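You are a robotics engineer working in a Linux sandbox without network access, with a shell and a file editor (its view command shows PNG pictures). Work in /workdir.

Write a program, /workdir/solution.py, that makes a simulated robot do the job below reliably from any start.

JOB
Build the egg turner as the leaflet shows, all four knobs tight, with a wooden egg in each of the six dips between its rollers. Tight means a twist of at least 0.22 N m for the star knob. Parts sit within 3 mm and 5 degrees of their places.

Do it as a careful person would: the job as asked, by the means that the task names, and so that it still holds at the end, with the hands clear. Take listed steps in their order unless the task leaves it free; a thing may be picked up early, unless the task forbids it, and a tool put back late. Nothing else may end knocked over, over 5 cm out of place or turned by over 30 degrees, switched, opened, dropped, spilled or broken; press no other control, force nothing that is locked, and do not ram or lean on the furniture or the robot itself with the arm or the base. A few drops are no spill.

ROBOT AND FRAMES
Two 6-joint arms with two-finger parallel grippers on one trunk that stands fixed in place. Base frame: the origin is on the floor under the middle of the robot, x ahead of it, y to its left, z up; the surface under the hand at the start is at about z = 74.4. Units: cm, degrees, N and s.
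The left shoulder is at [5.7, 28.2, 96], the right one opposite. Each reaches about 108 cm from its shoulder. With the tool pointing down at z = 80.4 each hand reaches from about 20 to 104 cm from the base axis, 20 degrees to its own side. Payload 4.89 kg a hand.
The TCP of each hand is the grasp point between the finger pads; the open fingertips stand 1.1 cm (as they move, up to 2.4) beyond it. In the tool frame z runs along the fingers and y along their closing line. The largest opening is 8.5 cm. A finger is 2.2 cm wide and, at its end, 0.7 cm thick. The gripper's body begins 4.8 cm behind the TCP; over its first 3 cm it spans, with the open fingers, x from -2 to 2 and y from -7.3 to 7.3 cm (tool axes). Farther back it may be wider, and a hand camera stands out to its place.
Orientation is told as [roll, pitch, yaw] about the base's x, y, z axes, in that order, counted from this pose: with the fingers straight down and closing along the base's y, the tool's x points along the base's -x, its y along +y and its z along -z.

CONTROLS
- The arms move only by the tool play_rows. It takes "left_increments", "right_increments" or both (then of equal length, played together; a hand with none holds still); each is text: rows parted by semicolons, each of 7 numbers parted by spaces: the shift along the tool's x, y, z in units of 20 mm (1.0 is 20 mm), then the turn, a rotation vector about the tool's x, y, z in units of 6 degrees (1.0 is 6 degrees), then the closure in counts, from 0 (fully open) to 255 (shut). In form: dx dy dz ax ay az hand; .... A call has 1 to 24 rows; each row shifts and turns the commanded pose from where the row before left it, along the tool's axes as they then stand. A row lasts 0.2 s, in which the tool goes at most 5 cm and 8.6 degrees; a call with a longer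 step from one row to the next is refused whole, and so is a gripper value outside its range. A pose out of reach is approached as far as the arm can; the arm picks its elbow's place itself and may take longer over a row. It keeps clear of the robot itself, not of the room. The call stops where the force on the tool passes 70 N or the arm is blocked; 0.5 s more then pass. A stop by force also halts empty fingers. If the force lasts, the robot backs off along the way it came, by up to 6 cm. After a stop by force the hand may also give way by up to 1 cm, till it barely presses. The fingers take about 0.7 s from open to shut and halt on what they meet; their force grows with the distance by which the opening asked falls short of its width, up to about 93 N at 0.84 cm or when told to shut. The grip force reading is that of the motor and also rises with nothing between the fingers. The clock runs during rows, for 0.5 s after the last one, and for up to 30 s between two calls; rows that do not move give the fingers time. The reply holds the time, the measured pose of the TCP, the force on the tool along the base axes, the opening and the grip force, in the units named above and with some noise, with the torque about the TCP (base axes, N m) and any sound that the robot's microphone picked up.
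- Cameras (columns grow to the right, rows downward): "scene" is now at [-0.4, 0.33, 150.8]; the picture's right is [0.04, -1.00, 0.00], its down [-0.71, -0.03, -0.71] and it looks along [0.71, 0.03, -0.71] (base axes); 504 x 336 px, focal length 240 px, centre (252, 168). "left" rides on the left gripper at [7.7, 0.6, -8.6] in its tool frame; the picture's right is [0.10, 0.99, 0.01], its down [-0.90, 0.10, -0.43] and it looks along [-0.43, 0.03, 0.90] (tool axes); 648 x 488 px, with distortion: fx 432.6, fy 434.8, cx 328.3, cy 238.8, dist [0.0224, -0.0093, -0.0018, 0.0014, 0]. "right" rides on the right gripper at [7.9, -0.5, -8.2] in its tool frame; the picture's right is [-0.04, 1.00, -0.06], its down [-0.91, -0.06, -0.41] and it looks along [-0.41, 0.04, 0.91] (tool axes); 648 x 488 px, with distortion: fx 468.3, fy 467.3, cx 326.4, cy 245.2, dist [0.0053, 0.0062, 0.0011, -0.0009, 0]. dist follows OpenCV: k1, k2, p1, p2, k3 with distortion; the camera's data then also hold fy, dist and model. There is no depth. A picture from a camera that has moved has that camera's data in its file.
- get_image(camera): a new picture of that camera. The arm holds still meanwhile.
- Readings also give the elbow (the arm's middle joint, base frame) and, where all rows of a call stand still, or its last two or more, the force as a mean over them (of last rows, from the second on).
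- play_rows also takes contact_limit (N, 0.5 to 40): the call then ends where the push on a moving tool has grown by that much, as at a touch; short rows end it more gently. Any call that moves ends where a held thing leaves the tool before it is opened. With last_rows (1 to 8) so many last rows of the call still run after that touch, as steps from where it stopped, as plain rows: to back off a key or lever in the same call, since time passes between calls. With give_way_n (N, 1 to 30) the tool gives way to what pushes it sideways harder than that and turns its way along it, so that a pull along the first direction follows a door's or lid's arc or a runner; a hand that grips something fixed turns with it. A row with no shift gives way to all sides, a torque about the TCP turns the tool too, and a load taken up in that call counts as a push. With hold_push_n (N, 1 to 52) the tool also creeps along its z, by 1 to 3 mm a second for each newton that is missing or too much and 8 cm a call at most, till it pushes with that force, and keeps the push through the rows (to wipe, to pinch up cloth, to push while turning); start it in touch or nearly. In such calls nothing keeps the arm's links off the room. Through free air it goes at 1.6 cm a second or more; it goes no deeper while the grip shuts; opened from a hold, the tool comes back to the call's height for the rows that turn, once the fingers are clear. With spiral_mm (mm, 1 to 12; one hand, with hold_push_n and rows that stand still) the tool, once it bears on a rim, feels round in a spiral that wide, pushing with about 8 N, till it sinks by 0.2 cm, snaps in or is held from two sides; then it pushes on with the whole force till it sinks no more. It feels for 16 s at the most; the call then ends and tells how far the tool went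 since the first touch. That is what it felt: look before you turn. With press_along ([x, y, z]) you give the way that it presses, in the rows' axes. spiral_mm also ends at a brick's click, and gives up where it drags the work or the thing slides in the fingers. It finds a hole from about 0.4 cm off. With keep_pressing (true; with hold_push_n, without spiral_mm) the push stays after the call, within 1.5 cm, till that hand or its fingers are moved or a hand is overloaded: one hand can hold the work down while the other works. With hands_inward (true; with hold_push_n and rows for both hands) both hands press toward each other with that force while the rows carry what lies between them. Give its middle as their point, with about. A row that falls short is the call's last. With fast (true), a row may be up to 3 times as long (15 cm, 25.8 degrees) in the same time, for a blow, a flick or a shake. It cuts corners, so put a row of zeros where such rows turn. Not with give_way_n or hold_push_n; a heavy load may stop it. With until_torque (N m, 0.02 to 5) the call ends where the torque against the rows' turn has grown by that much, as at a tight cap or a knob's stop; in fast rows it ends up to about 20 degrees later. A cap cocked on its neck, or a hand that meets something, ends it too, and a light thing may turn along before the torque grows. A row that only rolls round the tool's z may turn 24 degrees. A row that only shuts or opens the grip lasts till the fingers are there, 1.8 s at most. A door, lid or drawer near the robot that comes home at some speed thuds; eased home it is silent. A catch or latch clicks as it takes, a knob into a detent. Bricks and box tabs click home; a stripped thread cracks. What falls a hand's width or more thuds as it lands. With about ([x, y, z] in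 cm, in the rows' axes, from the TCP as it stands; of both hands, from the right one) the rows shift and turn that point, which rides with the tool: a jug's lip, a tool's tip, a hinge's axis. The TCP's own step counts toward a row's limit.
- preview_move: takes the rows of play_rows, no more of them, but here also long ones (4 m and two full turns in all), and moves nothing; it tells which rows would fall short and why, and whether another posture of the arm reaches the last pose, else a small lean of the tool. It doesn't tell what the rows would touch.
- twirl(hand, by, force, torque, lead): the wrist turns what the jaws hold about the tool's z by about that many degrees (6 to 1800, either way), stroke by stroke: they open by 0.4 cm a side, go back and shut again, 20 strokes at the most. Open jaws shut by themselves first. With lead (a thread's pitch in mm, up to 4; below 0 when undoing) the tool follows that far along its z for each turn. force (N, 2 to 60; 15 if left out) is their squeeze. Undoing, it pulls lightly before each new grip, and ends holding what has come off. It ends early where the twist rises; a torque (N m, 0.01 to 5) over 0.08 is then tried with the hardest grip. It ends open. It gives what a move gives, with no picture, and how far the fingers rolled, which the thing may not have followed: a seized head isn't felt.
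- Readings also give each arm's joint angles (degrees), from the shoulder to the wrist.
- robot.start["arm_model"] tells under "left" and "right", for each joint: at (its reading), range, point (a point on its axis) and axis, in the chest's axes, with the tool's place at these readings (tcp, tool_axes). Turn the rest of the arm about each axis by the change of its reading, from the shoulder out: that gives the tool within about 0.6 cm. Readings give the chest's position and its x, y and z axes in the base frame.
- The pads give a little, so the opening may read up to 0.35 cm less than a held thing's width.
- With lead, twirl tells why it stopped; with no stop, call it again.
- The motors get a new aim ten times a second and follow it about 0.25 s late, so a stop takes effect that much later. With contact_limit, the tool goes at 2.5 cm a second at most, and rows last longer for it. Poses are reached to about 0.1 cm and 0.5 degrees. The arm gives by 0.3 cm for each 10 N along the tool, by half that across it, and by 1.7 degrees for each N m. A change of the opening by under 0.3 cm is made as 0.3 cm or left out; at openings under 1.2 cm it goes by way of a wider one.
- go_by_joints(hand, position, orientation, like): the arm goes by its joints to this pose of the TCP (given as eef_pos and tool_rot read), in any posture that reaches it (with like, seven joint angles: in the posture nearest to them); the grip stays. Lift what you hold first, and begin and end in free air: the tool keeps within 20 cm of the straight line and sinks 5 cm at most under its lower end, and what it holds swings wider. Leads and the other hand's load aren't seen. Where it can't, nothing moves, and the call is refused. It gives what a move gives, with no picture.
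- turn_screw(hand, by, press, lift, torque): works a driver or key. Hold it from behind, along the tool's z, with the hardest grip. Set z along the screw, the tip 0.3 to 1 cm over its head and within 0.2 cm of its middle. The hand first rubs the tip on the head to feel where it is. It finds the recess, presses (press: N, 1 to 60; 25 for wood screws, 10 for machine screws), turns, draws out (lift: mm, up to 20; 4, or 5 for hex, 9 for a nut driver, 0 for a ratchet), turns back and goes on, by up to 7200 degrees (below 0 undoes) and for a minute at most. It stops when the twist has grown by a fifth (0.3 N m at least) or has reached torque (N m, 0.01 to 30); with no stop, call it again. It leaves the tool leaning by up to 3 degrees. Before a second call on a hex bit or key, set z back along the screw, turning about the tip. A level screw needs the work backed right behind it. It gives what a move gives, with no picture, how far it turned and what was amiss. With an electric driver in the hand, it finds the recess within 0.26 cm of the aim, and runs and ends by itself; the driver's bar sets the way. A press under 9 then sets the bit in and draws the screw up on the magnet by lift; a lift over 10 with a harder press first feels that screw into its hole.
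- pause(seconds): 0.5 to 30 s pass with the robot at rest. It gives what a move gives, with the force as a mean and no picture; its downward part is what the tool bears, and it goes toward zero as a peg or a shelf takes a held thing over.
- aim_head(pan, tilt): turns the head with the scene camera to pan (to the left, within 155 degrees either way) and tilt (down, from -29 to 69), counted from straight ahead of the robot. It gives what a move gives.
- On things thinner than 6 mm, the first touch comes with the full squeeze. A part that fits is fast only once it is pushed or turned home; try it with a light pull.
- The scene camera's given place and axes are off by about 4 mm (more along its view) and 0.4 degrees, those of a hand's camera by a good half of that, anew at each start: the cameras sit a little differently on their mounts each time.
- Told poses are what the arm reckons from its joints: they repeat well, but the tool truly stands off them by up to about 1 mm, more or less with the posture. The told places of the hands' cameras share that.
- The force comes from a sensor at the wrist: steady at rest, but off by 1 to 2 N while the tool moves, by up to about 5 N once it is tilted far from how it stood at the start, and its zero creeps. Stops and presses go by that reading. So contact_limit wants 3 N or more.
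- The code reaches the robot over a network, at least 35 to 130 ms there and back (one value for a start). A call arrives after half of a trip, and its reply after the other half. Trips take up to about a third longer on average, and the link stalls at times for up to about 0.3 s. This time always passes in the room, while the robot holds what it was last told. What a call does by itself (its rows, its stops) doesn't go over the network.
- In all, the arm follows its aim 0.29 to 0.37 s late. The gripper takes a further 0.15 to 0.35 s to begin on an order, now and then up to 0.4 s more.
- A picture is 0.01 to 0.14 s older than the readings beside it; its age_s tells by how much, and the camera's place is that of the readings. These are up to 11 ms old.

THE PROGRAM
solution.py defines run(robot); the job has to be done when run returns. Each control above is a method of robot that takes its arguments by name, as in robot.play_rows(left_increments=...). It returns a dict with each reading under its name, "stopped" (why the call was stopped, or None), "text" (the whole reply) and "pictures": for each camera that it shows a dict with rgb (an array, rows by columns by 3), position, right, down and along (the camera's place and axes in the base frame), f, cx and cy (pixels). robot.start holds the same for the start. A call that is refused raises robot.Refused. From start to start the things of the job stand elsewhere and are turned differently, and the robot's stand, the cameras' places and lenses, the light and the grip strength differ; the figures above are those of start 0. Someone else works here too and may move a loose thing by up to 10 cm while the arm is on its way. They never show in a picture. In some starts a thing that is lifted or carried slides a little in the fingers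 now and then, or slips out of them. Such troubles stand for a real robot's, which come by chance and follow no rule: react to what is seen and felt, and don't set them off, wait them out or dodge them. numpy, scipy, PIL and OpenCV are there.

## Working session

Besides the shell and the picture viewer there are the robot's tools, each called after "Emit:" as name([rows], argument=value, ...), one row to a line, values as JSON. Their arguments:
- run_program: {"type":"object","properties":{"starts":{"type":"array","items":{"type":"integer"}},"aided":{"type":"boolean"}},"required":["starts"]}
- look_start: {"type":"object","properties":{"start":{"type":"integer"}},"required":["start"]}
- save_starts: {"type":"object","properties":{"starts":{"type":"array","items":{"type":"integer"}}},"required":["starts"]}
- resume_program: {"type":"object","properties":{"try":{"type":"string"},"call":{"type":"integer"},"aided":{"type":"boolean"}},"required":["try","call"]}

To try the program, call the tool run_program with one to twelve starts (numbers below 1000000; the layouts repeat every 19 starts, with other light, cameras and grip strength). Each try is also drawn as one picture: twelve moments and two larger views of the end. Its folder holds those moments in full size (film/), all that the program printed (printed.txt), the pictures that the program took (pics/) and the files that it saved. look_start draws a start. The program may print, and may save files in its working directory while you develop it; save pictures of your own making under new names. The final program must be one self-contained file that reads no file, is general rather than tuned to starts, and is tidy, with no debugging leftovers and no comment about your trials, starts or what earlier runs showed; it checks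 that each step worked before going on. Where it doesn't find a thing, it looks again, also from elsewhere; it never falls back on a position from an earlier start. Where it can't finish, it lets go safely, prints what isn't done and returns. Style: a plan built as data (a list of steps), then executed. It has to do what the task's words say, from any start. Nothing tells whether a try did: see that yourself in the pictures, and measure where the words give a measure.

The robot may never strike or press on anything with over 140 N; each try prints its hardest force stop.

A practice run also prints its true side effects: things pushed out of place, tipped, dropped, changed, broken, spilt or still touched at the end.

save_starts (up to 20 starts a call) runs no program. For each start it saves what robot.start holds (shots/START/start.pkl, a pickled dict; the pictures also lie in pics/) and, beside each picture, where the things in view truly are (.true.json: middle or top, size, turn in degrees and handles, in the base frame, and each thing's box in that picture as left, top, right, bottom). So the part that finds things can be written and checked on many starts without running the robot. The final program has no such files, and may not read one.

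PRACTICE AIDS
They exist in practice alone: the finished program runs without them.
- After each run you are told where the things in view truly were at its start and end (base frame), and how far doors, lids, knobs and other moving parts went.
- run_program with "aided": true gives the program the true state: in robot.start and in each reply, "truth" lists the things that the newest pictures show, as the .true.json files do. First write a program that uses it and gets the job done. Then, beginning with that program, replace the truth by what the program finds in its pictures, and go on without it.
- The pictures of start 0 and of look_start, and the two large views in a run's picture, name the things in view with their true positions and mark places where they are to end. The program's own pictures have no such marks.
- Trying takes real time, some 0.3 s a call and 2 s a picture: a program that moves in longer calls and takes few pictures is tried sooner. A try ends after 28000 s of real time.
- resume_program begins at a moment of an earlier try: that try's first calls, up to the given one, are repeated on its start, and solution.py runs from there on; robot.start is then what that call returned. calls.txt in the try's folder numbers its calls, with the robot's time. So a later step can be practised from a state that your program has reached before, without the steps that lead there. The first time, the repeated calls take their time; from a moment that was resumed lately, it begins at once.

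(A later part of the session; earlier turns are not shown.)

View /workdir/runs/031_start102/film.png

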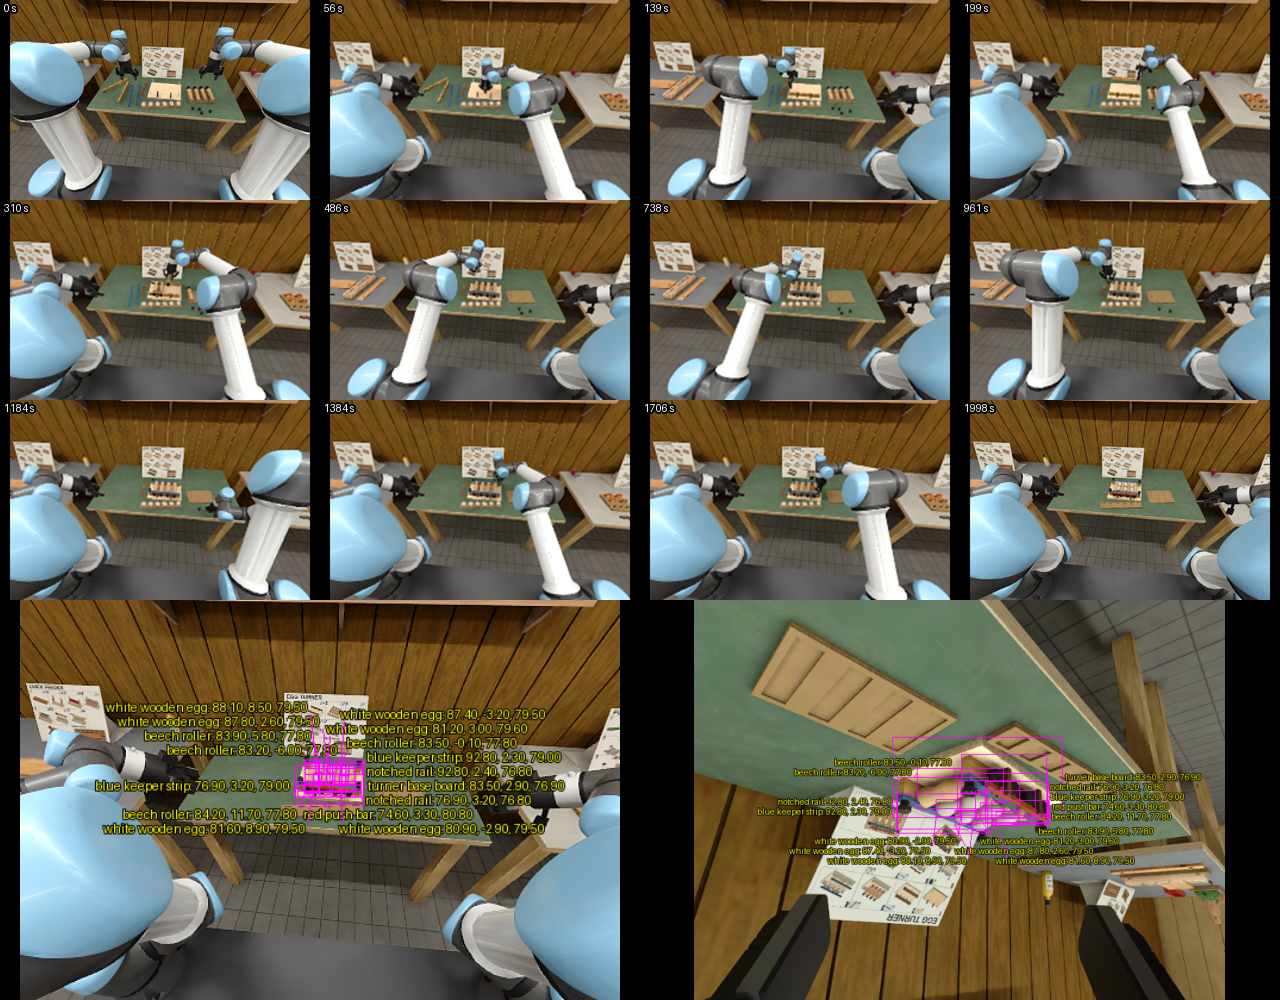

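Emit:
run_program(starts=[114,116,117,118,119,120,122,126,127,128,129,132])

```text
start 114: the program ran to its end; ended at 1760 s after 923 calls; force stops 0; side effects: none; picture: runs/036_start114/film.png
truly, at the start (base frame, cm): turner base board middle [85.4, 1.0, 78.0], turned -97.0 degrees; notched rail middle [83.2, 50.5, 76.1], turned -17.0 degrees; blue keeper strip middle [89.8, 33.1, 74.9], turned 1.0 degrees; notched rail middle [77.3, 38.6, 76.1], turned 16.0 degrees; blue keeper strip middle [83.9, 26.0, 74.9], turned -6.0 degrees; red push bar middle [85.2, 21.0, 76.0], turned -10.0 degrees; beech roller middle [80.7, -21.3, 77.1], turned -73.0 degrees; beech roller middle [82.6, -27.3, 77.1], turned -73.0 degrees; beech roller middle [84.4, -33.2, 77.1], turned -73.0 degrees; beech roller middle [86.2, -39.2, 77.1], turned -73.0 degrees; white wooden egg middle [64.5, 15.0, 76.9], turned 110.0 degrees; white wooden egg middle [64.4, 9.1, 76.9], turned 89.0 degrees; white wooden egg middle [64.3, 3.1, 76.9], turned -66.0 degrees; white wooden egg middle [64.1, -3.0, 76.9], turned -96.0 degrees; white wooden egg middle [64.0, -9.0, 76.9], turned 109.0 degrees; white wooden egg middle [63.8, -15.0, 76.9], turned -88.0 degrees
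truly, at the end (base frame, cm): turner base board middle [81.7, 2.0, 78.0], turned -96.0 degrees; notched rail middle [88.4, 1.2, 77.9], turned -96.0 degrees; blue keeper strip middle [88.4, 1.3, 80.2], turned -96.0 degrees; notched rail middle [72.3, 2.9, 77.9], turned -96.0 degrees; blue keeper strip middle [72.4, 3.0, 80.2], turned -96.0 degrees; red push bar middle [90.7, 1.1, 82.0], turned -96.0 degrees; beech roller middle [81.3, -1.1, 79.0], turned -96.0 degrees; beech roller middle [80.6, -7.0, 78.9], turned -96.0 degrees; beech roller middle [81.9, 4.9, 79.0], turned -96.0 degrees; beech roller middle [82.6, 10.9, 79.0], turned -96.0 degrees; white wooden egg middle [83.6, -4.3, 80.7], turned -97.0 degrees; white wooden egg middle [84.1, 1.7, 80.7], turned -96.0 degrees; white wooden egg middle [84.7, 7.6, 80.7], turned -95.0 degrees; white wooden egg middle [77.9, 8.4, 80.6], turned -95.0 degrees; white wooden egg middle [77.4, 2.4, 80.7], turned -94.0 degrees; white wooden egg middle [77.1, -3.6, 80.8], turned -91.0 degrees

start 116: the program ran to its end; ended at 2525 s after 1298 calls; force stops 0; side effects: none; picture: runs/036_start116/film.png
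truly, at the start (base frame, cm): turner base board middle [86.2, 7.9, 77.9], turned 97.0 degrees; notched rail middle [78.5, 57.4, 75.9], turned -2.0 degrees; blue keeper strip middle [86.6, 42.5, 74.6], turned 7.0 degrees; notched rail middle [77.8, 47.0, 75.9], turned 9.0 degrees; blue keeper strip middle [76.4, 34.8, 74.6], turned 5.0 degrees; red push bar middle [84.0, 29.3, 75.7], turned 8.0 degrees; beech roller middle [89.9, -17.9, 76.9], turned -74.0 degrees; beech roller middle [91.7, -24.4, 76.9], turned -75.0 degrees; beech roller middle [93.5, -30.8, 76.9], turned -74.0 degrees; beech roller middle [95.3, -37.3, 76.9], turned -74.0 degrees; white wooden egg middle [68.5, -18.2, 76.0], turned -77.0 degrees; white wooden egg middle [67.9, 15.9, 76.6], turned -100.0 degrees; white wooden egg middle [67.4, 9.4, 76.6], turned -74.0 degrees; white wooden egg middle [67.4, 2.9, 76.6], turned 91.0 degrees; white wooden egg middle [67.5, -3.6, 76.6], turned 91.0 degrees; white wooden egg middle [67.6, -10.1, 76.6], turned -66.0 degrees
truly, at the end (base frame, cm): turner base board middle [86.0, 8.0, 77.9], turned 98.0 degrees; notched rail middle [96.0, 9.6, 77.8], turned -82.0 degrees; blue keeper strip middle [96.0, 9.6, 80.2], turned -82.0 degrees; notched rail middle [78.7, 7.0, 77.8], turned -82.0 degrees; blue keeper strip middle [78.8, 7.0, 80.2], turned -82.0 degrees; red push bar middle [76.2, 6.6, 82.2], turned -82.0 degrees; beech roller middle [84.7, 17.7, 78.9], turned 99.0 degrees; beech roller middle [85.7, 11.2, 78.9], turned 99.0 degrees; beech roller middle [87.4, -1.6, 78.9], turned 98.0 degrees; beech roller middle [86.6, 4.8, 78.9], turned 99.0 degrees; white wooden egg middle [89.7, 15.2, 80.7], turned 95.0 degrees; white wooden egg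 middle [82.5, 14.1, 80.7], turned 99.0 degrees; white wooden egg middle [91.6, 2.3, 80.7], turned 100.0 degrees; white wooden egg middle [90.6, 8.7, 80.8], turned 98.0 degrees; white wooden egg middle [84.4, 1.2, 80.8], turned 99.0 degrees; white wooden egg middle [83.5, 7.6, 80.8], turned 98.0 degrees

start 117: the program ran to its end; ended at 1695 s after 855 calls; force stops 0; side effects: none; picture: runs/036_start117/film.png
truly, at the start (base frame, cm): turner base board middle [85.2, 6.9, 77.6], turned 97.0 degrees; notched rail middle [90.6, 48.6, 75.5], turned 174.0 degrees; blue keeper strip middle [84.1, 40.4, 74.2], turned 6.0 degrees; notched rail middle [83.8, 58.9, 75.5], turned 179.0 degrees; blue keeper strip middle [80.1, 35.8, 74.2], turned 7.0 degrees; red push bar middle [85.0, 27.3, 75.3], turned 5.0 degrees; beech roller middle [89.1, -17.9, 76.6], turned -102.0 degrees; beech roller middle [87.7, -24.7, 76.6], turned -102.0 degrees; beech roller middle [86.3, -31.4, 76.6], turned -102.0 degrees; beech roller middle [84.9, -38.2, 76.6], turned -102.0 degrees; white wooden egg middle [65.5, 26.2, 76.3], turned -64.0 degrees; white wooden egg middle [65.8, 19.4, 76.3], turned 86.0 degrees; white wooden egg middle [66.1, 12.7, 76.3], turned -96.0 degrees; white wooden egg middle [66.3, 6.1, 76.3], turned 107.0 degrees; white wooden egg middle [66.6, -0.6, 76.3], turned -84.0 degrees; white wooden egg middle [66.2, -7.4, 76.3], turned 112.0 degrees
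truly, at the end (base frame, cm): turner base board middle [85.7, 5.5, 78.2], turned 102.0 degrees; notched rail middle [78.3, 4.0, 78.1], turned 102.0 degrees; blue keeper strip middle [95.9, 7.8, 80.6], turned -78.0 degrees; notched rail middle [95.9, 7.7, 78.1], turned 102.0 degrees; blue keeper strip middle [78.3, 4.1, 80.6], turned -78.0 degrees; red push bar middle [90.1, 34.3, 75.3], turned 7.0 degrees; beech roller middle [87.4, -4.3, 79.6], turned 102.0 degrees; beech roller middle [86.1, 2.3, 79.4], turned 102.0 degrees; beech roller middle [84.7, 8.8, 79.1], turned 102.0 degrees; beech roller middle [83.4, 15.4, 78.9], turned 102.0 degrees; white wooden egg middle [65.0, 26.2, 76.3], turned -63.0 degrees; white wooden egg middle [65.4, 19.4, 76.3], turned 87.0 degrees; white wooden egg middle [65.7, 12.8, 76.3], turned -96.0 degrees; white wooden egg middle [66.1, 6.1, 76.3], turned 108.0 degrees; white wooden egg middle [66.5, -0.6, 76.3], turned -83.0 degrees; white wooden egg middle [66.1, -7.4, 76.3], turned 113.0 degrees

start 118: the program ran to its end; ended at 1836 s after 824 calls; force stops 0; side effects: none; picture: runs/036_start118/film.png
truly, at the start (base frame, cm): turner base board middle [86.7, 13.0, 77.5], turned -88.0 degrees; notched rail middle [80.4, 59.2, 75.6], turned -13.0 degrees; blue keeper strip middle [76.3, 45.1, 74.3], turned 8.0 degrees; notched rail middle [78.4, 49.6, 75.6], turned 10.0 degrees; blue keeper strip middle [74.5, 37.3, 74.3], turned 13.0 degrees; red push bar middle [83.4, 32.9, 75.3], turned 0.0 degrees; beech roller middle [89.9, -13.8, 76.5], turned -81.0 degrees; beech roller middle [90.9, -20.4, 76.5], turned -81.0 degrees; beech roller middle [92.0, -27.0, 76.5], turned -81.0 degrees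; beech roller middle [93.0, -33.6, 76.5], turned -81.0 degrees; white wooden egg middle [66.4, 28.0, 76.3], turned -88.0 degrees; white wooden egg middle [66.8, 21.6, 76.3], turned 82.0 degrees; white wooden egg middle [67.2, 15.1, 76.3], turned 94.0 degrees; white wooden egg middle [67.6, 8.7, 76.3], turned 84.0 degrees; white wooden egg middle [67.2, 2.2, 76.3], turned 87.0 degrees; white wooden egg middle [68.4, -4.2, 76.3], turned 100.0 degrees
truly, at the end (base frame, cm): turner base board middle [83.4, 11.5, 77.5], turned -78.0 degrees; notched rail middle [73.5, 9.4, 77.4], turned -78.0 degrees; blue keeper strip middle [90.5, 12.9, 79.9], turned -78.0 degrees; notched rail middle [90.6, 12.9, 77.4], turned -78.0 degrees; blue keeper strip middle [73.6, 9.4, 79.9], turned -78.0 degrees; red push bar middle [83.4, 32.9, 75.3], turned 0.0 degrees; beech roller middle [85.2, 2.0, 78.6], turned -78.0 degrees; beech roller middle [83.9, 8.3, 78.6], turned -78.0 degrees; beech roller middle [82.5, 14.6, 78.6], turned -78.0 degrees; beech roller middle [81.2, 20.9, 78.6], turned -78.0 degrees; white wooden egg middle [64.8, 28.0, 76.3], turned -86.0 degrees; white wooden egg middle [65.5, 21.6, 76.3], turned 85.0 degrees; white wooden egg middle [66.2, 15.2, 76.3], turned 96.0 degrees; white wooden egg middle [66.8, 8.7, 76.3], turned 87.0 degrees; white wooden egg middle [66.8, 2.2, 76.3], turned 89.0 degrees; white wooden egg middle [68.2, -4.1, 76.3], turned 102.0 degrees

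start 119: the program ran to its end; ended at 1398 s after 718 calls; force stops 0; side effects: none; picture: runs/036_start119/film.png
truly, at the start (base frame, cm): turner base board middle [88.2, 1.5, 78.6], turned -87.0 degrees; notched rail middle [86.0, 55.9, 76.7], turned -30.0 degrees; blue keeper strip middle [80.6, 34.5, 75.5], turned 8.0 degrees; notched rail middle [86.7, 40.4, 76.7], turned 5.0 degrees; blue keeper strip middle [75.6, 28.9, 75.5], turned 3.0 degrees; red push bar middle [88.0, 25.1, 76.5], turned -160.0 degrees; beech roller middle [93.1, -23.1, 77.7], turned -88.0 degrees; beech roller middle [93.3, -29.6, 77.7], turned -88.0 degrees; beech roller middle [93.5, -36.0, 77.7], turned -88.0 degrees; beech roller middle [93.7, -42.4, 77.7], turned -88.0 degrees; white wooden egg middle [68.5, 23.8, 76.9], turned -75.0 degrees; white wooden egg middle [68.9, 12.0, 77.5], turned 71.0 degrees; white wooden egg middle [69.0, 5.7, 77.5], turned 72.0 degrees; white wooden egg middle [69.2, -0.5, 77.5], turned 79.0 degrees; white wooden egg middle [69.2, -6.8, 77.5], turned 121.0 degrees; white wooden egg middle [69.4, -12.9, 77.5], turned 91.0 degrees
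truly, at the end (base frame, cm): turner base board middle [88.2, 1.5, 78.6], turned -87.0 degrees; notched rail middle [85.4, 55.2, 76.7], turned -29.0 degrees; blue keeper strip middle [80.6, 34.5, 75.5], turned 8.0 degrees; notched rail middle [86.6, 39.5, 76.7], turned 6.0 degrees; blue keeper strip middle [75.6, 28.9, 75.5], turned 3.0 degrees; red push bar middle [88.0, 25.1, 76.5], turned -160.0 degrees; beech roller middle [93.1, -23.1, 77.7], turned -88.0 degrees; beech roller middle [93.3, -29.6, 77.7], turned -88.0 degrees; beech roller middle [93.5, -36.0, 77.7], turned -88.0 degrees; beech roller middle [93.7, -42.4, 77.7], turned -88.0 degrees; white wooden egg middle [68.5, 23.8, 76.9], turned -75.0 degrees; white wooden egg middle [68.9, 12.0, 77.5], turned 71.0 degrees; white wooden egg middle [69.0, 5.7, 77.5], turned 72.0 degrees; white wooden egg middle [69.2, -0.5, 77.5], turned 79.0 degrees; white wooden egg middle [69.2, -6.8, 77.5], turned 121.0 degrees; white wooden egg middle [69.4, -12.9, 77.5], turned 91.0 degrees

start 120: the program ran to its end; ended at 1989 s after 982 calls; force stops 0; side effects: none; picture: runs/036_start120/film.png
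truly, at the start (base frame, cm): turner base board middle [86.2, 2.7, 77.7], turned -93.0 degrees; notched rail middle [79.7, 51.0, 75.7], turned -150.0 degrees; blue keeper strip middle [74.6, 33.9, 74.4], turned 9.0 degrees; notched rail middle [78.5, 38.3, 75.7], turned 8.0 degrees; blue keeper strip middle [77.1, 28.0, 74.4], turned 0.0 degrees; red push bar middle [86.2, 23.8, 75.5], turned 2.0 degrees; beech roller middle [87.2, -25.5, 76.7], turned -58.0 degrees; beech roller middle [90.8, -31.2, 76.7], turned -58.0 degrees; beech roller middle [94.3, -36.9, 76.7], turned -58.0 degrees; beech roller middle [97.9, -42.6, 76.7], turned -58.0 degrees; white wooden egg middle [68.9, 19.1, 76.5], turned 113.0 degrees; white wooden egg middle [68.3, 12.6, 76.5], turned -119.0 degrees; white wooden egg middle [67.6, 6.2, 76.5], turned -96.0 degrees; white wooden egg middle [66.9, -0.3, 76.5], turned 84.0 degrees; white wooden egg middle [66.3, -6.8, 76.5], turned 90.0 degrees; white wooden egg middle [65.6, -13.3, 76.5], turned 84.0 degrees
truly, at the end (base frame, cm): turner base board middle [84.6, 2.5, 77.7], turned -93.0 degrees; notched rail middle [74.4, 3.0, 77.6], turned 87.0 degrees; blue keeper strip middle [74.4, 3.0, 80.1], turned -93.0 degrees; notched rail middle [91.8, 2.1, 77.6], turned -93.0 degrees; blue keeper strip middle [91.8, 2.1, 80.1], turned -93.0 degrees; red push bar middle [94.4, 2.0, 82.1], turned 87.0 degrees; beech roller middle [84.9, 12.3, 78.8], turned -93.0 degrees; beech roller middle [84.6, 5.7, 78.8], turned -93.0 degrees; beech roller middle [84.4, -0.8, 78.8], turned -93.0 degrees; beech roller middle [83.9, -7.4, 78.8], turned -93.0 degrees; white wooden egg middle [87.4, 8.9, 80.5], turned -93.0 degrees; white wooden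 egg middle [87.2, 2.3, 80.7], turned -95.0 degrees; white wooden egg middle [86.9, -4.2, 80.7], turned -92.0 degrees; white wooden egg middle [80.1, 9.2, 80.4], turned -96.0 degrees; white wooden egg middle [79.6, -3.9, 80.5], turned -93.0 degrees; white wooden egg middle [79.9, 2.6, 80.6], turned -93.0 degrees

start 122: the program ran to its end; ended at 2089 s after 1071 calls; force stops 0; side effects: none; picture: runs/036_start122/film.png
truly, at the start (base frame, cm): turner base board middle [84.7, 9.3, 77.9], turned -92.0 degrees; notched rail middle [82.2, 59.0, 75.9], turned 156.0 degrees; blue keeper strip middle [80.1, 40.2, 74.6], turned 9.0 degrees; notched rail middle [85.7, 48.7, 75.9], turned 172.0 degrees; blue keeper strip middle [81.3, 34.5, 74.6], turned 3.0 degrees; red push bar middle [79.7, 29.7, 75.7], turned 5.0 degrees; beech roller middle [85.7, -16.9, 76.9], turned -89.0 degrees; beech roller middle [85.8, -23.6, 76.9], turned -89.0 degrees; beech roller middle [85.9, -30.2, 76.9], turned -89.0 degrees; beech roller middle [86.0, -36.8, 76.9], turned -89.0 degrees; white wooden egg middle [63.4, -24.6, 76.1], turned 12.0 degrees; white wooden egg middle [66.4, 16.6, 76.7], turned 87.0 degrees; white wooden egg middle [66.1, 10.1, 76.7], turned 116.0 degrees; white wooden egg middle [65.8, 3.8, 76.7], turned 100.0 degrees; white wooden egg middle [65.4, -2.6, 76.7], turned -73.0 degrees; white wooden egg middle [65.1, -9.1, 76.7], turned 87.0 degrees
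truly, at the end (base frame, cm): turner base board middle [83.9, 9.2, 77.9], turned -92.0 degrees; notched rail middle [91.1, 8.8, 77.8], turned 88.0 degrees; blue keeper strip middle [73.9, 9.6, 80.2], turned -92.0 degrees; notched rail middle [74.0, 9.5, 77.8], turned 88.0 degrees; blue keeper strip middle [91.1, 8.9, 80.2], turned -92.0 degrees; red push bar middle [93.6, 8.7, 82.2], turned 88.0 degrees; beech roller middle [83.5, 5.8, 78.9], turned -92.0 degrees; beech roller middle [84.2, 18.8, 78.9], turned -92.0 degrees; beech roller middle [83.9, 12.3, 78.9], turned -92.0 degrees; beech roller middle [83.4, -0.6, 78.9], turned -92.0 degrees; white wooden egg middle [86.6, 15.4, 80.7], turned -95.0 degrees; white wooden egg middle [79.0, 2.8, 80.7], turned -92.0 degrees; white wooden egg middle [79.5, 15.7, 80.7], turned -94.0 degrees; white wooden egg middle [79.3, 9.2, 80.7], turned -90.0 degrees; white wooden egg middle [86.6, 9.0, 80.8], turned -92.0 degrees; white wooden egg middle [86.1, 2.5, 80.9], turned -99.0 degrees

start 126: the program ran to its end; ended at 1888 s after 1043 calls; force stops 0; side effects: none; picture: runs/036_start126/film.png
truly, at the start (base frame, cm): turner base board middle [92.4, 1.3, 76.7], turned -88.0 degrees; notched rail middle [84.5, 49.7, 74.8], turned 177.0 degrees; blue keeper strip middle [89.8, 33.7, 73.6], turned 5.0 degrees; notched rail middle [85.1, 41.4, 74.8], turned 11.0 degrees; blue keeper strip middle [91.2, 28.6, 73.6], turned 3.0 degrees; red push bar middle [92.1, 20.5, 74.7], turned 9.0 degrees; beech roller middle [90.4, -25.1, 75.8], turned -105.0 degrees; beech roller middle [88.8, -31.0, 75.8], turned -105.0 degrees; beech roller middle [87.3, -37.0, 75.8], turned -105.0 degrees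; beech roller middle [85.7, -42.9, 75.8], turned -105.0 degrees; white wooden egg middle [72.6, 16.7, 75.5], turned 100.0 degrees; white wooden egg middle [72.2, 10.8, 75.5], turned -105.0 degrees; white wooden egg middle [71.7, 4.9, 75.5], turned 77.0 degrees; white wooden egg middle [71.3, -1.1, 75.5], turned 86.0 degrees; white wooden egg middle [70.9, -7.0, 75.5], turned 78.0 degrees; white wooden egg middle [70.5, -12.9, 75.5], turned 85.0 degrees
truly, at the end (base frame, cm): turner base board middle [88.5, 1.4, 76.7], turned -88.0 degrees; notched rail middle [95.1, 1.6, 76.6], turned 92.0 degrees; blue keeper strip middle [79.2, 1.1, 78.8], turned -88.0 degrees; notched rail middle [79.1, 1.1, 76.6], turned -88.0 degrees; blue keeper strip middle [95.0, 1.7, 78.8], turned -88.0 degrees; red push bar middle [97.5, 1.7, 80.6], turned 92.0 degrees; beech roller middle [88.5, -7.6, 77.6], turned -88.0 degrees; beech roller middle [88.4, -1.6, 77.6], turned -88.0 degrees; beech roller middle [88.2, 4.3, 77.6], turned -88.0 degrees; beech roller middle [88.0, 10.3, 77.6], turned -88.0 degrees; white wooden egg middle [90.8, 1.4, 79.3], turned -88.0 degrees; white wooden egg middle [90.6, 7.4, 79.3], turned -88.0 degrees; white wooden egg middle [84.4, -4.7, 79.3], turned -86.0 degrees; white wooden egg middle [84.2, 1.2, 79.3], turned -88.0 degrees; white wooden egg middle [90.9, -4.5, 79.3], turned -87.0 degrees; white wooden egg middle [84.0, 7.2, 79.3], turned -89.0 degrees

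start 127: the program ran to its end; ended at 787 s after 350 calls; force stops 0; side effects: none; picture: runs/036_start127/film.png
truly, at the start (base frame, cm): turner base board middle [89.3, 5.1, 77.3], turned -93.0 degrees; notched rail middle [88.7, 23.4, 75.6], turned 176.0 degrees; blue keeper strip middle [85.0, 35.1, 74.4], turned 0.0 degrees; notched rail middle [86.0, 39.6, 75.6], turned 2.0 degrees; blue keeper strip middle [87.6, 29.2, 74.4], turned -9.0 degrees; red push bar middle [106.5, 44.9, 75.4], turned 3.0 degrees; beech roller middle [91.2, -19.2, 75.9], turned -87.0 degrees; beech roller middle [91.4, -29.7, 76.5], turned -88.0 degrees; beech roller middle [91.7, -35.7, 76.5], turned -88.0 degrees; beech roller middle [91.9, -41.7, 76.5], turned -88.0 degrees; white wooden egg middle [70.9, 26.3, 75.7], turned 18.0 degrees; white wooden egg middle [67.9, 13.2, 76.2], turned -58.0 degrees; white wooden egg middle [68.2, 7.2, 76.2], turned 124.0 degrees; white wooden egg middle [68.7, 1.4, 76.2], turned 94.0 degrees; white wooden egg middle [69.2, -4.4, 76.2], turned -64.0 degrees; white wooden egg middle [69.6, -10.3, 76.2], turned -98.0 degrees
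truly, at the end (base frame, cm): turner base board middle [85.2, 5.3, 77.3], turned -93.0 degrees; notched rail middle [91.7, 5.0, 77.3], turned 87.0 degrees; blue keeper strip middle [85.0, 35.1, 74.4], turned 0.0 degrees; notched rail middle [76.0, 5.7, 77.3], turned -93.0 degrees; blue keeper strip middle [87.6, 29.2, 74.4], turned -9.0 degrees; red push bar middle [106.5, 44.9, 75.4], turned 3.0 degrees; beech roller middle [79.1, -20.7, 75.9], turned -78.0 degrees; beech roller middle [84.8, 2.4, 78.3], turned -93.0 degrees; beech roller middle [85.1, 8.3, 78.3], turned -93.0 degrees; beech roller middle [85.5, 14.1, 78.3], turned -93.0 degrees; white wooden egg middle [70.9, 26.3, 75.7], turned 18.0 degrees; white wooden egg middle [67.7, 13.2, 76.2], turned -60.0 degrees; white wooden egg middle [68.0, 7.2, 76.2], turned 122.0 degrees; white wooden egg middle [68.4, 1.4, 76.2], turned 94.0 degrees; white wooden egg middle [68.4, -4.3, 76.3], turned -66.0 degrees; white wooden egg middle [68.9, -10.5, 76.3], turned -89.0 degrees

start 128: the program ran to its end; ended at 3311 s after 1600 calls; force stops 0; side effects: egg holder on the floor; turner egg0 on the floor; turner egg1 on the floor; turner egg2 on the floor; turner egg3 on the floor; turner egg4 on the floor; picture: runs/036_start128/film.png
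truly, at the start (base frame, cm): turner base board middle [81.2, 3.6, 76.7], turned 98.0 degrees; notched rail middle [70.6, 44.7, 74.9], turned 28.0 degrees; blue keeper strip middle [70.6, 37.3, 73.7], turned 15.0 degrees; notched rail middle [70.5, 57.2, 74.9], turned -8.0 degrees; blue keeper strip middle [79.0, 31.4, 73.7], turned 13.0 degrees; red push bar middle [87.3, 28.9, 74.7], turned 7.0 degrees; beech roller middle [90.3, -20.8, 75.8], turned -83.0 degrees; beech roller middle [91.1, -26.6, 75.8], turned -83.0 degrees; beech roller middle [91.8, -32.5, 75.8], turned -83.0 degrees; beech roller middle [92.6, -38.4, 75.8], turned -83.0 degrees; white wooden egg middle [62.3, 19.2, 75.6], turned 96.0 degrees; white wooden egg middle [62.9, 13.5, 75.6], turned -86.0 degrees; white wooden egg middle [63.5, 7.7, 75.6], turned 96.0 degrees; white wooden egg middle [64.1, 2.0, 75.6], turned 96.0 degrees; white wooden egg middle [64.7, -3.7, 75.6], turned -83.0 degrees; white wooden egg middle [65.3, -9.4, 75.6], turned 100.0 degrees
truly, at the end (base frame, cm): turner base board middle [80.4, -2.1, 76.7], turned 125.0 degrees; notched rail middle [75.1, -5.7, 76.6], turned -55.0 degrees; blue keeper strip middle [75.1, -5.7, 78.7], turned -55.0 degrees; notched rail middle [87.8, 3.0, 76.6], turned -55.0 degrees; blue keeper strip middle [87.7, 3.1, 78.7], turned -55.0 degrees; red push bar middle [87.3, 28.9, 74.7], turned 7.0 degrees; beech roller middle [75.6, 5.0, 77.6], turned 125.0 degrees; beech roller middle [82.2, -4.4, 77.6], turned 125.0 degrees; beech roller middle [85.3, -9.1, 77.6], turned 125.0 degrees; beech roller middle [78.9, 0.3, 77.6], turned 125.0 degrees; white wooden egg middle [38.6, 18.4, 1.0], turned -151.0 degrees; white wooden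 egg middle [65.9, 56.3, 1.0], turned -129.0 degrees; white wooden egg middle [49.8, -11.9, 0.9], turned 52.0 degrees; white wooden egg middle [44.3, -8.6, 1.0], turned 160.0 degrees; star knob middle [80.6, 13.4, 80.4], turned 135.0 degrees; star knob middle [94.9, -7.2, 80.4], turned 148.0 degrees

start 129: the program ran to its end; ended at 2624 s after 1298 calls; force stops 0; side effects: none; picture: runs/036_start129/film.png
truly, at the start (base frame, cm): turner base board middle [94.1, 5.0, 77.4], turned -85.0 degrees; notched rail middle [93.2, 48.2, 75.6], turned -16.0 degrees; blue keeper strip middle [79.4, 41.6, 74.3], turned -13.0 degrees; notched rail middle [82.9, 58.3, 75.6], turned 175.0 degrees; blue keeper strip middle [89.5, 33.2, 74.3], turned -9.0 degrees; red push bar middle [90.5, 24.5, 75.4], turned 1.0 degrees; beech roller middle [93.6, -20.3, 76.5], turned -86.0 degrees; beech roller middle [94.0, -26.4, 76.5], turned -86.0 degrees; beech roller middle [94.4, -32.6, 76.5], turned -86.0 degrees; beech roller middle [94.7, -38.7, 76.5], turned -86.0 degrees; white wooden egg middle [70.7, 24.2, 76.3], turned 120.0 degrees; white wooden egg middle [72.0, 18.4, 76.3], turned 96.0 degrees; white wooden egg middle [73.2, 12.5, 76.3], turned 82.0 degrees; white wooden egg middle [74.5, 6.7, 76.3], turned 102.0 degrees; white wooden egg middle [75.8, 0.9, 76.3], turned 82.0 degrees; white wooden egg middle [71.9, -27.0, 75.7], turned -30.0 degrees
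truly, at the end (base frame, cm): turner base board middle [98.6, 9.5, 77.4], turned -105.0 degrees; notched rail middle [105.0, 7.7, 77.3], turned -105.0 degrees; blue keeper strip middle [105.0, 7.8, 79.6], turned -105.0 degrees; notched rail middle [89.6, 12.0, 77.3], turned 75.0 degrees; blue keeper strip middle [89.6, 12.0, 79.6], turned -105.0 degrees; red push bar middle [89.9, 27.6, 75.4], turned 6.0 degrees; beech roller middle [96.0, 1.0, 78.3], turned -105.0 degrees; beech roller middle [97.7, 6.7, 78.3], turned -105.0 degrees; beech roller middle [99.2, 12.5, 78.3], turned -105.0 degrees; beech roller middle [100.7, 18.3, 78.3], turned -105.0 degrees; white wooden egg middle [70.7, 24.2, 76.3], turned 120.0 degrees; white wooden egg middle [72.0, 18.4, 76.3], turned 96.0 degrees; white wooden egg middle [73.2, 12.5, 76.3], turned 82.0 degrees; white wooden egg middle [74.5, 6.7, 76.3], turned 102.0 degrees; white wooden egg middle [75.8, 0.9, 76.3], turned 82.0 degrees; white wooden egg middle [71.9, -27.0, 75.7], turned -30.0 degrees

start 132: the program ran to its end; ended at 2109 s after 1194 calls; force stops 0; side effects: none; picture: runs/036_start132/film.png
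truly, at the start (base frame, cm): turner base board middle [88.9, 4.9, 76.9], turned -85.0 degrees; notched rail middle [80.1, 39.1, 75.1], turned -169.0 degrees; blue keeper strip middle [84.4, 34.2, 73.9], turned 2.0 degrees; notched rail middle [85.9, 23.8, 75.1], turned 180.0 degrees; blue keeper strip middle [81.4, 28.6, 73.9], turned 6.0 degrees; red push bar middle [83.4, 53.3, 74.9], turned -177.0 degrees; beech roller middle [91.6, -22.1, 76.0], turned -95.0 degrees; beech roller middle [91.1, -28.0, 76.0], turned -95.0 degrees; beech roller middle [90.6, -33.9, 76.0], turned -95.0 degrees; beech roller middle [90.1, -39.8, 76.0], turned -95.0 degrees; white wooden egg middle [71.4, 15.5, 75.8], turned 86.0 degrees; white wooden egg middle [71.0, 9.8, 75.8], turned 86.0 degrees; white wooden egg middle [70.6, 4.0, 75.8], turned 109.0 degrees; white wooden egg middle [70.2, -1.7, 75.8], turned -75.0 degrees; white wooden egg middle [69.8, -7.4, 75.8], turned -95.0 degrees; white wooden egg middle [69.4, -13.1, 75.8], turned -80.0 degrees
truly, at the end (base frame, cm): turner base board middle [87.1, 5.0, 76.9], turned -85.0 degrees; notched rail middle [93.5, 5.4, 76.8], turned 94.0 degrees; blue keeper strip middle [93.5, 5.5, 78.9], turned -85.0 degrees; notched rail middle [78.1, 4.2, 76.8], turned 95.0 degrees; blue keeper strip middle [78.2, 4.3, 78.9], turned -85.0 degrees; red push bar middle [95.7, 5.5, 80.7], turned -85.0 degrees; beech roller middle [87.5, -3.7, 77.8], turned -86.0 degrees; beech roller middle [87.1, 2.0, 77.8], turned -86.0 degrees; beech roller middle [86.6, 7.7, 77.8], turned -85.0 degrees; beech roller middle [86.2, 13.5, 77.8], turned -86.0 degrees; white wooden egg middle [82.4, 10.3, 79.3], turned -92.0 degrees; white wooden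 egg middle [83.1, 4.6, 79.4], turned -92.0 degrees; white wooden egg middle [83.4, -1.2, 79.4], turned -82.0 degrees; white wooden egg middle [89.8, -0.7, 79.4], turned -85.0 degrees; white wooden egg middle [89.3, 5.0, 79.4], turned -86.0 degrees; white wooden egg middle [88.7, 10.8, 79.3], turned -87.0 degrees
```

```bash
cd /workdir; for s in 114 116 117 118 119 120 122 126 127 128 129 132; do d=runs/036_start$s; echo "== $s"; awk '/CHECKPOINT/{c=$1" "$5" "$6} /Setback|CRASH|Not done|is built/{print c": "$0} /REPLY/{if($0!~/sank/)print}' $d/printed.txt | cut -c1-170 | head -14; done
```

```text
== 114
c163 mount strip: Setback: the strip is no longer where it was.
c922 stand_down clock: The egg turner is built and loaded.
== 116
c103 mount roller: Setback: the roller cannot be seated as it is held.
c151 mount roller: Setback: the roller cannot be seated as it is held.
c199 mount roller: Setback: the roller cannot be seated as it is held.
c680 mount knob: Setback: the knob is no longer where it was.
c1297 stand_down clock: The egg turner is built and loaded.
== 117
c530 mount knob: Setback: a part is not in its seat.
c599 mount knob: Setback: the board is not where it was.
c695 mount knob: Setback: the board is not where it was.
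c706 take_stock knob: Setback: the board is not where it was.
c734 take_stock knob: Setback: the board is not where it was.
c758 take_stock knob: Setback: the board is not where it was.
c782 take_stock knob: Setback: the board is not where it was.
c806 take_stock knob: Setback: the board is not where it was.
c830 take_stock knob: Setback: the board is not where it was.
c854 stand_down clock: Not done: four star knobs, tight.
c854 stand_down clock: Not done: the push bar in the posts, handle up.
c854 stand_down clock: Not done: an egg in each dip.
== 118
c479 mount knob: Setback: a part is not in its seat.
c548 mount knob: Setback: the board is not where it was.
c609 mount knob: Setback: the board is not where it was.
c656 mount knob: Setback: a part is not in its seat.
c716 mount knob: Setback: no knob was found that can be taken.
c746 mount knob: Setback: no knob was found that can be taken.
c776 mount knob: Setback: the board is not where it was.
c787 take_stock knob: Setback: the right arm was stopped: it fell short.
c823 mount knob: Setback: no knob was found that can be taken.
c823 stand_down clock: Not done: four star knobs, tight.
c823 stand_down clock: Not done: the push bar in the posts, handle up.
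c823 stand_down clock: Not done: an egg in each dip.
== 119
c37 mount rail: Setback: the rail does not go into its seat.
c135 mount rail: Setback: the rail does not go into its seat.
c238 mount rail: Setback: the rail does not go into its seat.
c341 mount rail: Setback: the rail does not go into its seat.
c444 mount rail: Setback: the rail does not go into its seat.
c547 mount rail: Setback: the rail does not go into its seat.
c650 mount rail: Setback: the rail does not go into its seat.
c712 stand_down clock: Not done: two rails over the studs, notches up.
c712 stand_down clock: Not done: four rollers in the notches, wheels by the posts.
c712 stand_down clock: Not done: two keeper strips over the studs.
c712 stand_down clock: Not done: four star knobs, tight.
c712 stand_down clock: Not done: the push bar in the posts, handle up.
c712 stand_down clock: Not done: an egg in each dip.
== 120
c981 stand_down clock: The egg turner is built and loaded.
== 122
c92 v27 REPLY play_rows stopped in row 5 (right hand): the held thing left the tool; the commanded pose is now the measured one []
c82 mount roller: Setback: the roller slipped out of the fingers.
c185 mount roller: Setback: no roller was found that can be taken.
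c235 mount strip: Setback: the strip is no longer where it was.
c1070 stand_down clock: The egg turner is built and loaded.
== 126
c204 mount knob: Setback: the knob could not be gripped.
c1042 stand_down clock: The egg turner is built and loaded.
== 127
c68 v21 REPLY play_rows stopped in row 4 (left hand): the held thing left the tool; the commanded pose is now the measured one []
c60 mount rail: Setback: the rail slipped out of the fingers.
c206 v64 REPLY play_rows stopped in row 10 (right hand): the held thing left the tool; the commanded pose is now the measured one []
c197 mount roller: Setback: the roller slipped out of the fingers.
c229 mount roller: Setback: no roller was found that can be taken.
c253 mount roller: Setback: no roller was found that can be taken.
c277 mount roller: Setback: no roller was found that can be taken.
c301 mount roller: Setback: no roller was found that can be taken.
c325 mount roller: Setback: no roller was found that can be taken.
c349 mount roller: Setback: no roller was found that can be taken.
c349 stand_down clock: Not done: four rollers in the notches, wheels by the posts.
c349 stand_down clock: Not done: two keeper strips over the studs.
c349 stand_down clock: Not done: four star knobs, tight.
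c349 stand_down clock: Not done: the push bar in the posts, handle up.
== 128
c556 mount knob: Setback: a part is not in its seat.
c637 mount knob: Setback: the board is not where it was.
c696 mount knob: Setback: the board is not where it was.
c781 mount knob: Setback: the board is not where it was.
c865 mount knob: Setback: the board is not where it was.
c877 v190 REPLY play_rows None [heard: thud, thud, thud, thud]
c959 tighten knob: Setback: the knob does not get tight.
c1456 mount knob: Setback: no knob was found that can be taken.
c1479 mount knob: Setback: no knob was found that can be taken.
c1503 mount knob: Setback: no knob was found that can be taken.
c1527 mount knob: Setback: no knob was found that can be taken.
c1551 mount knob: Setback: no knob was found that can be taken.
c1575 mount knob: Setback: no knob was found that can be taken.
c1599 mount knob: Setback: no knob was found that can be taken.
== 129
c81 mount roller: Setback: the roller cannot be seated as it is held.
c128 mount roller: Setback: the roller cannot be seated as it is held.
c254 mount strip: Setback: the strip is no longer where it was.
c838 mount knob: Setback: a part is not in its seat.
c906 mount knob: Setback: the board is not where it was.
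c960 v198 REPLY play_rows stopped in row 4 (right hand): the held thing left the tool; the commanded pose is now the measured one []
c952 mount knob: Setback: the knob slipped out of the fingers.
c1005 mount knob: Setback: the board is not where it was.
c1051 mount knob: Setback: the board is not where it was.
c1097 mount knob: Setback: the board is not where it was.
c1143 mount knob: Setback: the board is not where it was.
c1189 mount knob: Setback: the board is not where it was.
c1235 mount knob: Setback: the board is not where it was.
c1281 mount knob: Setback: the board is not where it was.
== 132
c163 mount strip: Setback: the strip is no longer where it was.
c979 v127 REPLY play_rows stopped in row 7 (left hand): the held thing left the tool; the commanded pose is now the measured one [heard: thud]
c969 mount bar: Setback: the bar slipped out of the fingers.
c1021 v143 REPLY play_rows stopped in row 9 (left hand): the held thing left the tool; the commanded pose is now the measured one [heard: thud]
c1012 mount bar: Setback: the bar slipped out of the fingers.
c1193 stand_down clock: The egg turner is built and loaded.
```

```bash
cd /workdir && for p in "117 530" "118 479" "128 556" "129 838"; do set -- $p; echo "== $1"; grep -A22 "^c$2 .*CHECKPOINT mount" runs/036_start$1/printed.txt | grep -v "seat roller" | cut -c1-130 | head -18; done; awk '$1>="c485" && $1<="c512" && length($1)==4' runs/036_start118/log.txt | grep -v pause | cut -c1-170
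```

```text
== 117
c530 v82 == CHECKPOINT mount knob clock 1081.10 19:37
c530 v82 hold knob [-13.50 -9.70 6.50 0] right <-0.42 0.73 3.41 | 0.00 -30.00 -60.00> 2.57 None
c533 v83 follow knob 0.94 45 <-0.01 -0.07 -0.00 | 0.00 0.00 -0.14>
c535 v84 follow knob 0.88 48 <0.03 -0.02 0.00 | 0.00 0.00 0.30>
c538 v84 width 2.79 2.86
c542 v86 in hand 0.93 27 <-0.04 0.01 -0.14 | 0.00 0.00 0.00>
c542 v86 board 0.94 0.93 29 <0.05 0.01 0.00 | 0.00 0.00 0.03>
c544 v87 in hand 0.84 27 <-0.03 0.01 -0.01 | -0.00 -0.00 0.00>
c549 v87 felt 0.87
c550 v87 spiral <-1.21 -0.42 -0.32 | 0.25 -0.20 0.78>
c551 v87 touch 0.87
c555 v87 pull 0.87 4.15
c559 v87 pull 0.88 2.73
c563 v87 pull 0.88 1.29
c569 v88 board 0.93 0.95 300 <-0.05 -0.77 0.00 | 0.00 0.00 1.03>
c569 v88    seat knob [-13.50 -9.70] True 0.56 15 <-0.11 -1.64 0.88 | 0.00 0.00 -20.35>
Setback: a part is not in its seat.
c569 v88 == CHECKPOINT take_stock knob clock 1148.60 19:39
== 118
c479 v79 == CHECKPOINT mount knob clock 963.90 19:41
c479 v79 hold knob [13.50 6.90 6.50 0] right <-0.53 0.00 3.49 | 0.00 -18.00 0.00> 1.13 None
c482 v80 follow knob 0.95 45 <0.01 0.03 -0.00 | 0.00 0.00 0.97>
c484 v81 follow knob 0.94 45 <0.01 0.02 -0.00 | 0.00 0.00 0.12>
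c487 v81 width 2.67 2.75
c491 v83 in hand 0.96 23 <-0.03 0.01 -0.04 | -0.00 0.00 -0.00>
c491 v83 board 0.90 0.83 113 <-0.08 -0.06 0.00 | 0.00 0.00 -0.02>
c493 v84 in hand 0.93 23 <0.00 -0.00 -0.00 | -0.00 0.00 -0.00>
c498 v84 felt 0.77
c499 v84 spiral <-1.29 -0.08 -0.29 | -0.42 0.10 -0.38>
c500 v84 touch 0.67
c504 v84 pull 0.67 5.54
c508 v84 pull 0.67 4.31
c512 v84 pull 0.67 3.26
c518 v85 board 0.88 0.93 242 <-0.06 0.65 0.00 | 0.00 0.00 1.49>
c518 v85    seat knob [13.50 6.90] True 0.38 30 <0.18 1.47 0.68 | 0.00 0.00 93.64>
Setback: a part is not in its seat.
c518 v85 == CHECKPOINT take_stock knob clock 1032.10 19:43
== 128
c556 v88 == CHECKPOINT mount knob clock 1135.30 19:44
c556 v88 hold knob [-13.50 -9.70 6.50 0] right <-0.35 0.61 3.26 | 0.00 -24.00 -60.00> 1.68 None
c559 v89 follow knob 0.93 45 <0.05 0.03 -0.00 | 0.00 0.00 0.17>
c561 v90 follow knob 0.87 47 <0.02 -0.05 0.00 | 0.00 0.00 -0.03>
c564 v90 width 2.40 2.46
c568 v92 in hand 0.92 24 <0.01 -0.06 -0.06 | -0.00 0.00 -0.00>
c568 v92 board 0.94 0.97 36 <0.04 0.01 0.00 | 0.00 0.00 0.04>
c570 v93 in hand 0.87 24 <-0.07 0.01 -0.00 | -0.00 0.00 0.00>
c575 v93 felt 0.89
c576 v93 spiral <-1.50 0.10 -0.12 | 0.42 -0.10 0.72>
c577 v93 touch 0.71
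c581 v93 pull 0.71 5.00
c585 v93 pull 0.71 3.73
c589 v93 pull 0.71 2.13
c595 v94 board 0.89 0.93 305 <-0.51 -0.99 0.00 | 0.00 0.00 2.03>
c595 v94    seat knob [-13.50 -9.70] True 0.36 49 <-0.24 -0.98 0.69 | 0.00 0.00 -107.76>
Setback: a part is not in its seat.
c595 v94 == CHECKPOINT take_stock knob clock 1206.00 19:46
== 129
c838 v158 == CHECKPOINT mount knob clock 1562.90 19:45
c838 v158 hold knob [13.50 6.90 6.50 0] right <-0.44 0.77 3.27 | 0.00 -30.00 -60.00> 2.69 None
c840 v159 follow knob 0.90 46 <-0.03 -0.01 0.00 | 0.00 0.00 0.22>
c842 v160 follow knob 0.87 48 <0.09 -0.06 0.00 | 0.00 0.00 0.36>
c845 v160 width 2.48 2.55
c849 v162 in hand 0.93 26 <0.13 -0.02 -0.11 | -0.00 0.00 -0.00>
c849 v162 board 0.91 0.91 103 <0.05 0.02 0.00 | 0.00 0.00 -0.04>
c851 v163 in hand 0.76 26 <-0.05 0.01 -0.00 | -0.00 0.00 0.00>
c856 v163 felt 0.75
c857 v163 spiral <-1.34 0.37 -0.09 | -0.09 -0.20 0.36>
c858 v163 touch 0.72
c862 v163 pull 0.72 7.37
c866 v163 pull 0.72 5.94
c870 v163 pull 0.72 4.54
c873 v163 OFF COURSE right <-0.19 0.02 -0.49 | -0.15 0.00 -0.09> [81.35 [17.99 24.00 -18.90 -36.39]]
c876 v164 board 0.91 0.94 248 <-0.63 0.09 0.00 | 0.00 0.00 3.07>
c876 v164    seat knob [13.50 6.90] True 0.22 43 <-0.86 0.48 0.73 | 0.00 0.00 158.53>
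Setback: a part is not in its seat.
c485 973.4 play_ r 1 [77.03 -25.12 80.14] [0.30 -17.90 4.20] F [1.80 -0.70 1.60] T [0.04 0.32 0.01] w 3.89 0.0 
c486 975.9 play_ r 9 conta=6 [77.01 -25.12 77.16] [0.30 -17.90 4.20] F [1.80 -0.80 1.50] T [0.06 0.32 0.02] w 3.89 0.0 
c487 977.4 play_ r 1 [77.01 -25.12 77.16] [0.30 -17.90 4.20] F [1.76 -0.79 1.82] T [0.05 0.33 0.02] w 2.67 49.0 
c488 979.0 play_ r 4 [77.00 -25.12 80.09] [0.30 -18.00 4.20] F [1.90 -1.00 0.50] T [0.10 0.29 0.01] w 2.67 49.1 
c489 982.9 play_ r 12 [89.07 -2.96 94.10] [0.00 -17.70 32.60] F [1.00 -0.80 0.70] T [0.03 0.14 0.02] w 2.67 48.5 
c492 985.5 play_ r 7 [91.32 -1.19 85.74] [0.00 -17.80 32.60] F [1.30 -1.20 0.80] T [0.08 0.20 0.04] w 2.67 48.9 
c494 987.4 play_ r 1 [91.44 -1.17 85.76] [0.00 -17.70 32.60] F [1.10 -1.20 1.00] T [0.08 0.17 0.04] w 2.67 49.1 
c498 993.8 play_ r 15 conta=4 [91.33 -1.12 84.68] [0.10 -17.60 32.60] F [1.20 -1.00 0.00] T [0.06 0.25 0.04] w 2.67 49.3 row 13 (right hand): the force on the tool change
c499 1008.3 play_ r 2 hold_=8 spira=4 [92.40 -0.59 84.58] [0.30 -17.90 32.90] F [-0.41 -2.28 8.15] T [0.15 0.23 0.06] w 2.67 48.8 
c500 1010.8 play_ r 9 [92.51 -0.25 84.58] [0.30 -18.20 -27.10] F [2.20 -0.30 7.60] T [-0.28 0.42 -0.03] w 2.67 49.3 
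c501 1011.7 play_ r 1 [92.50 -0.27 84.58] [0.30 -18.10 -27.10] F [-2.10 2.20 5.50] T [-0.18 0.34 -0.02] w 2.67 49.1 
c505 1015.8 play_ r 1 [92.51 -0.30 84.58] [0.20 -18.10 -27.10] F [-0.50 0.40 4.30] T [-0.41 0.34 -0.01] w 2.73 48.8 
c509 1020.0 play_ r 1 [92.50 -0.33 84.58] [0.20 -18.00 -27.10] F [-0.20 -1.70 4.20] T [-0.13 0.39 -0.06] w 2.73 48.9 
```

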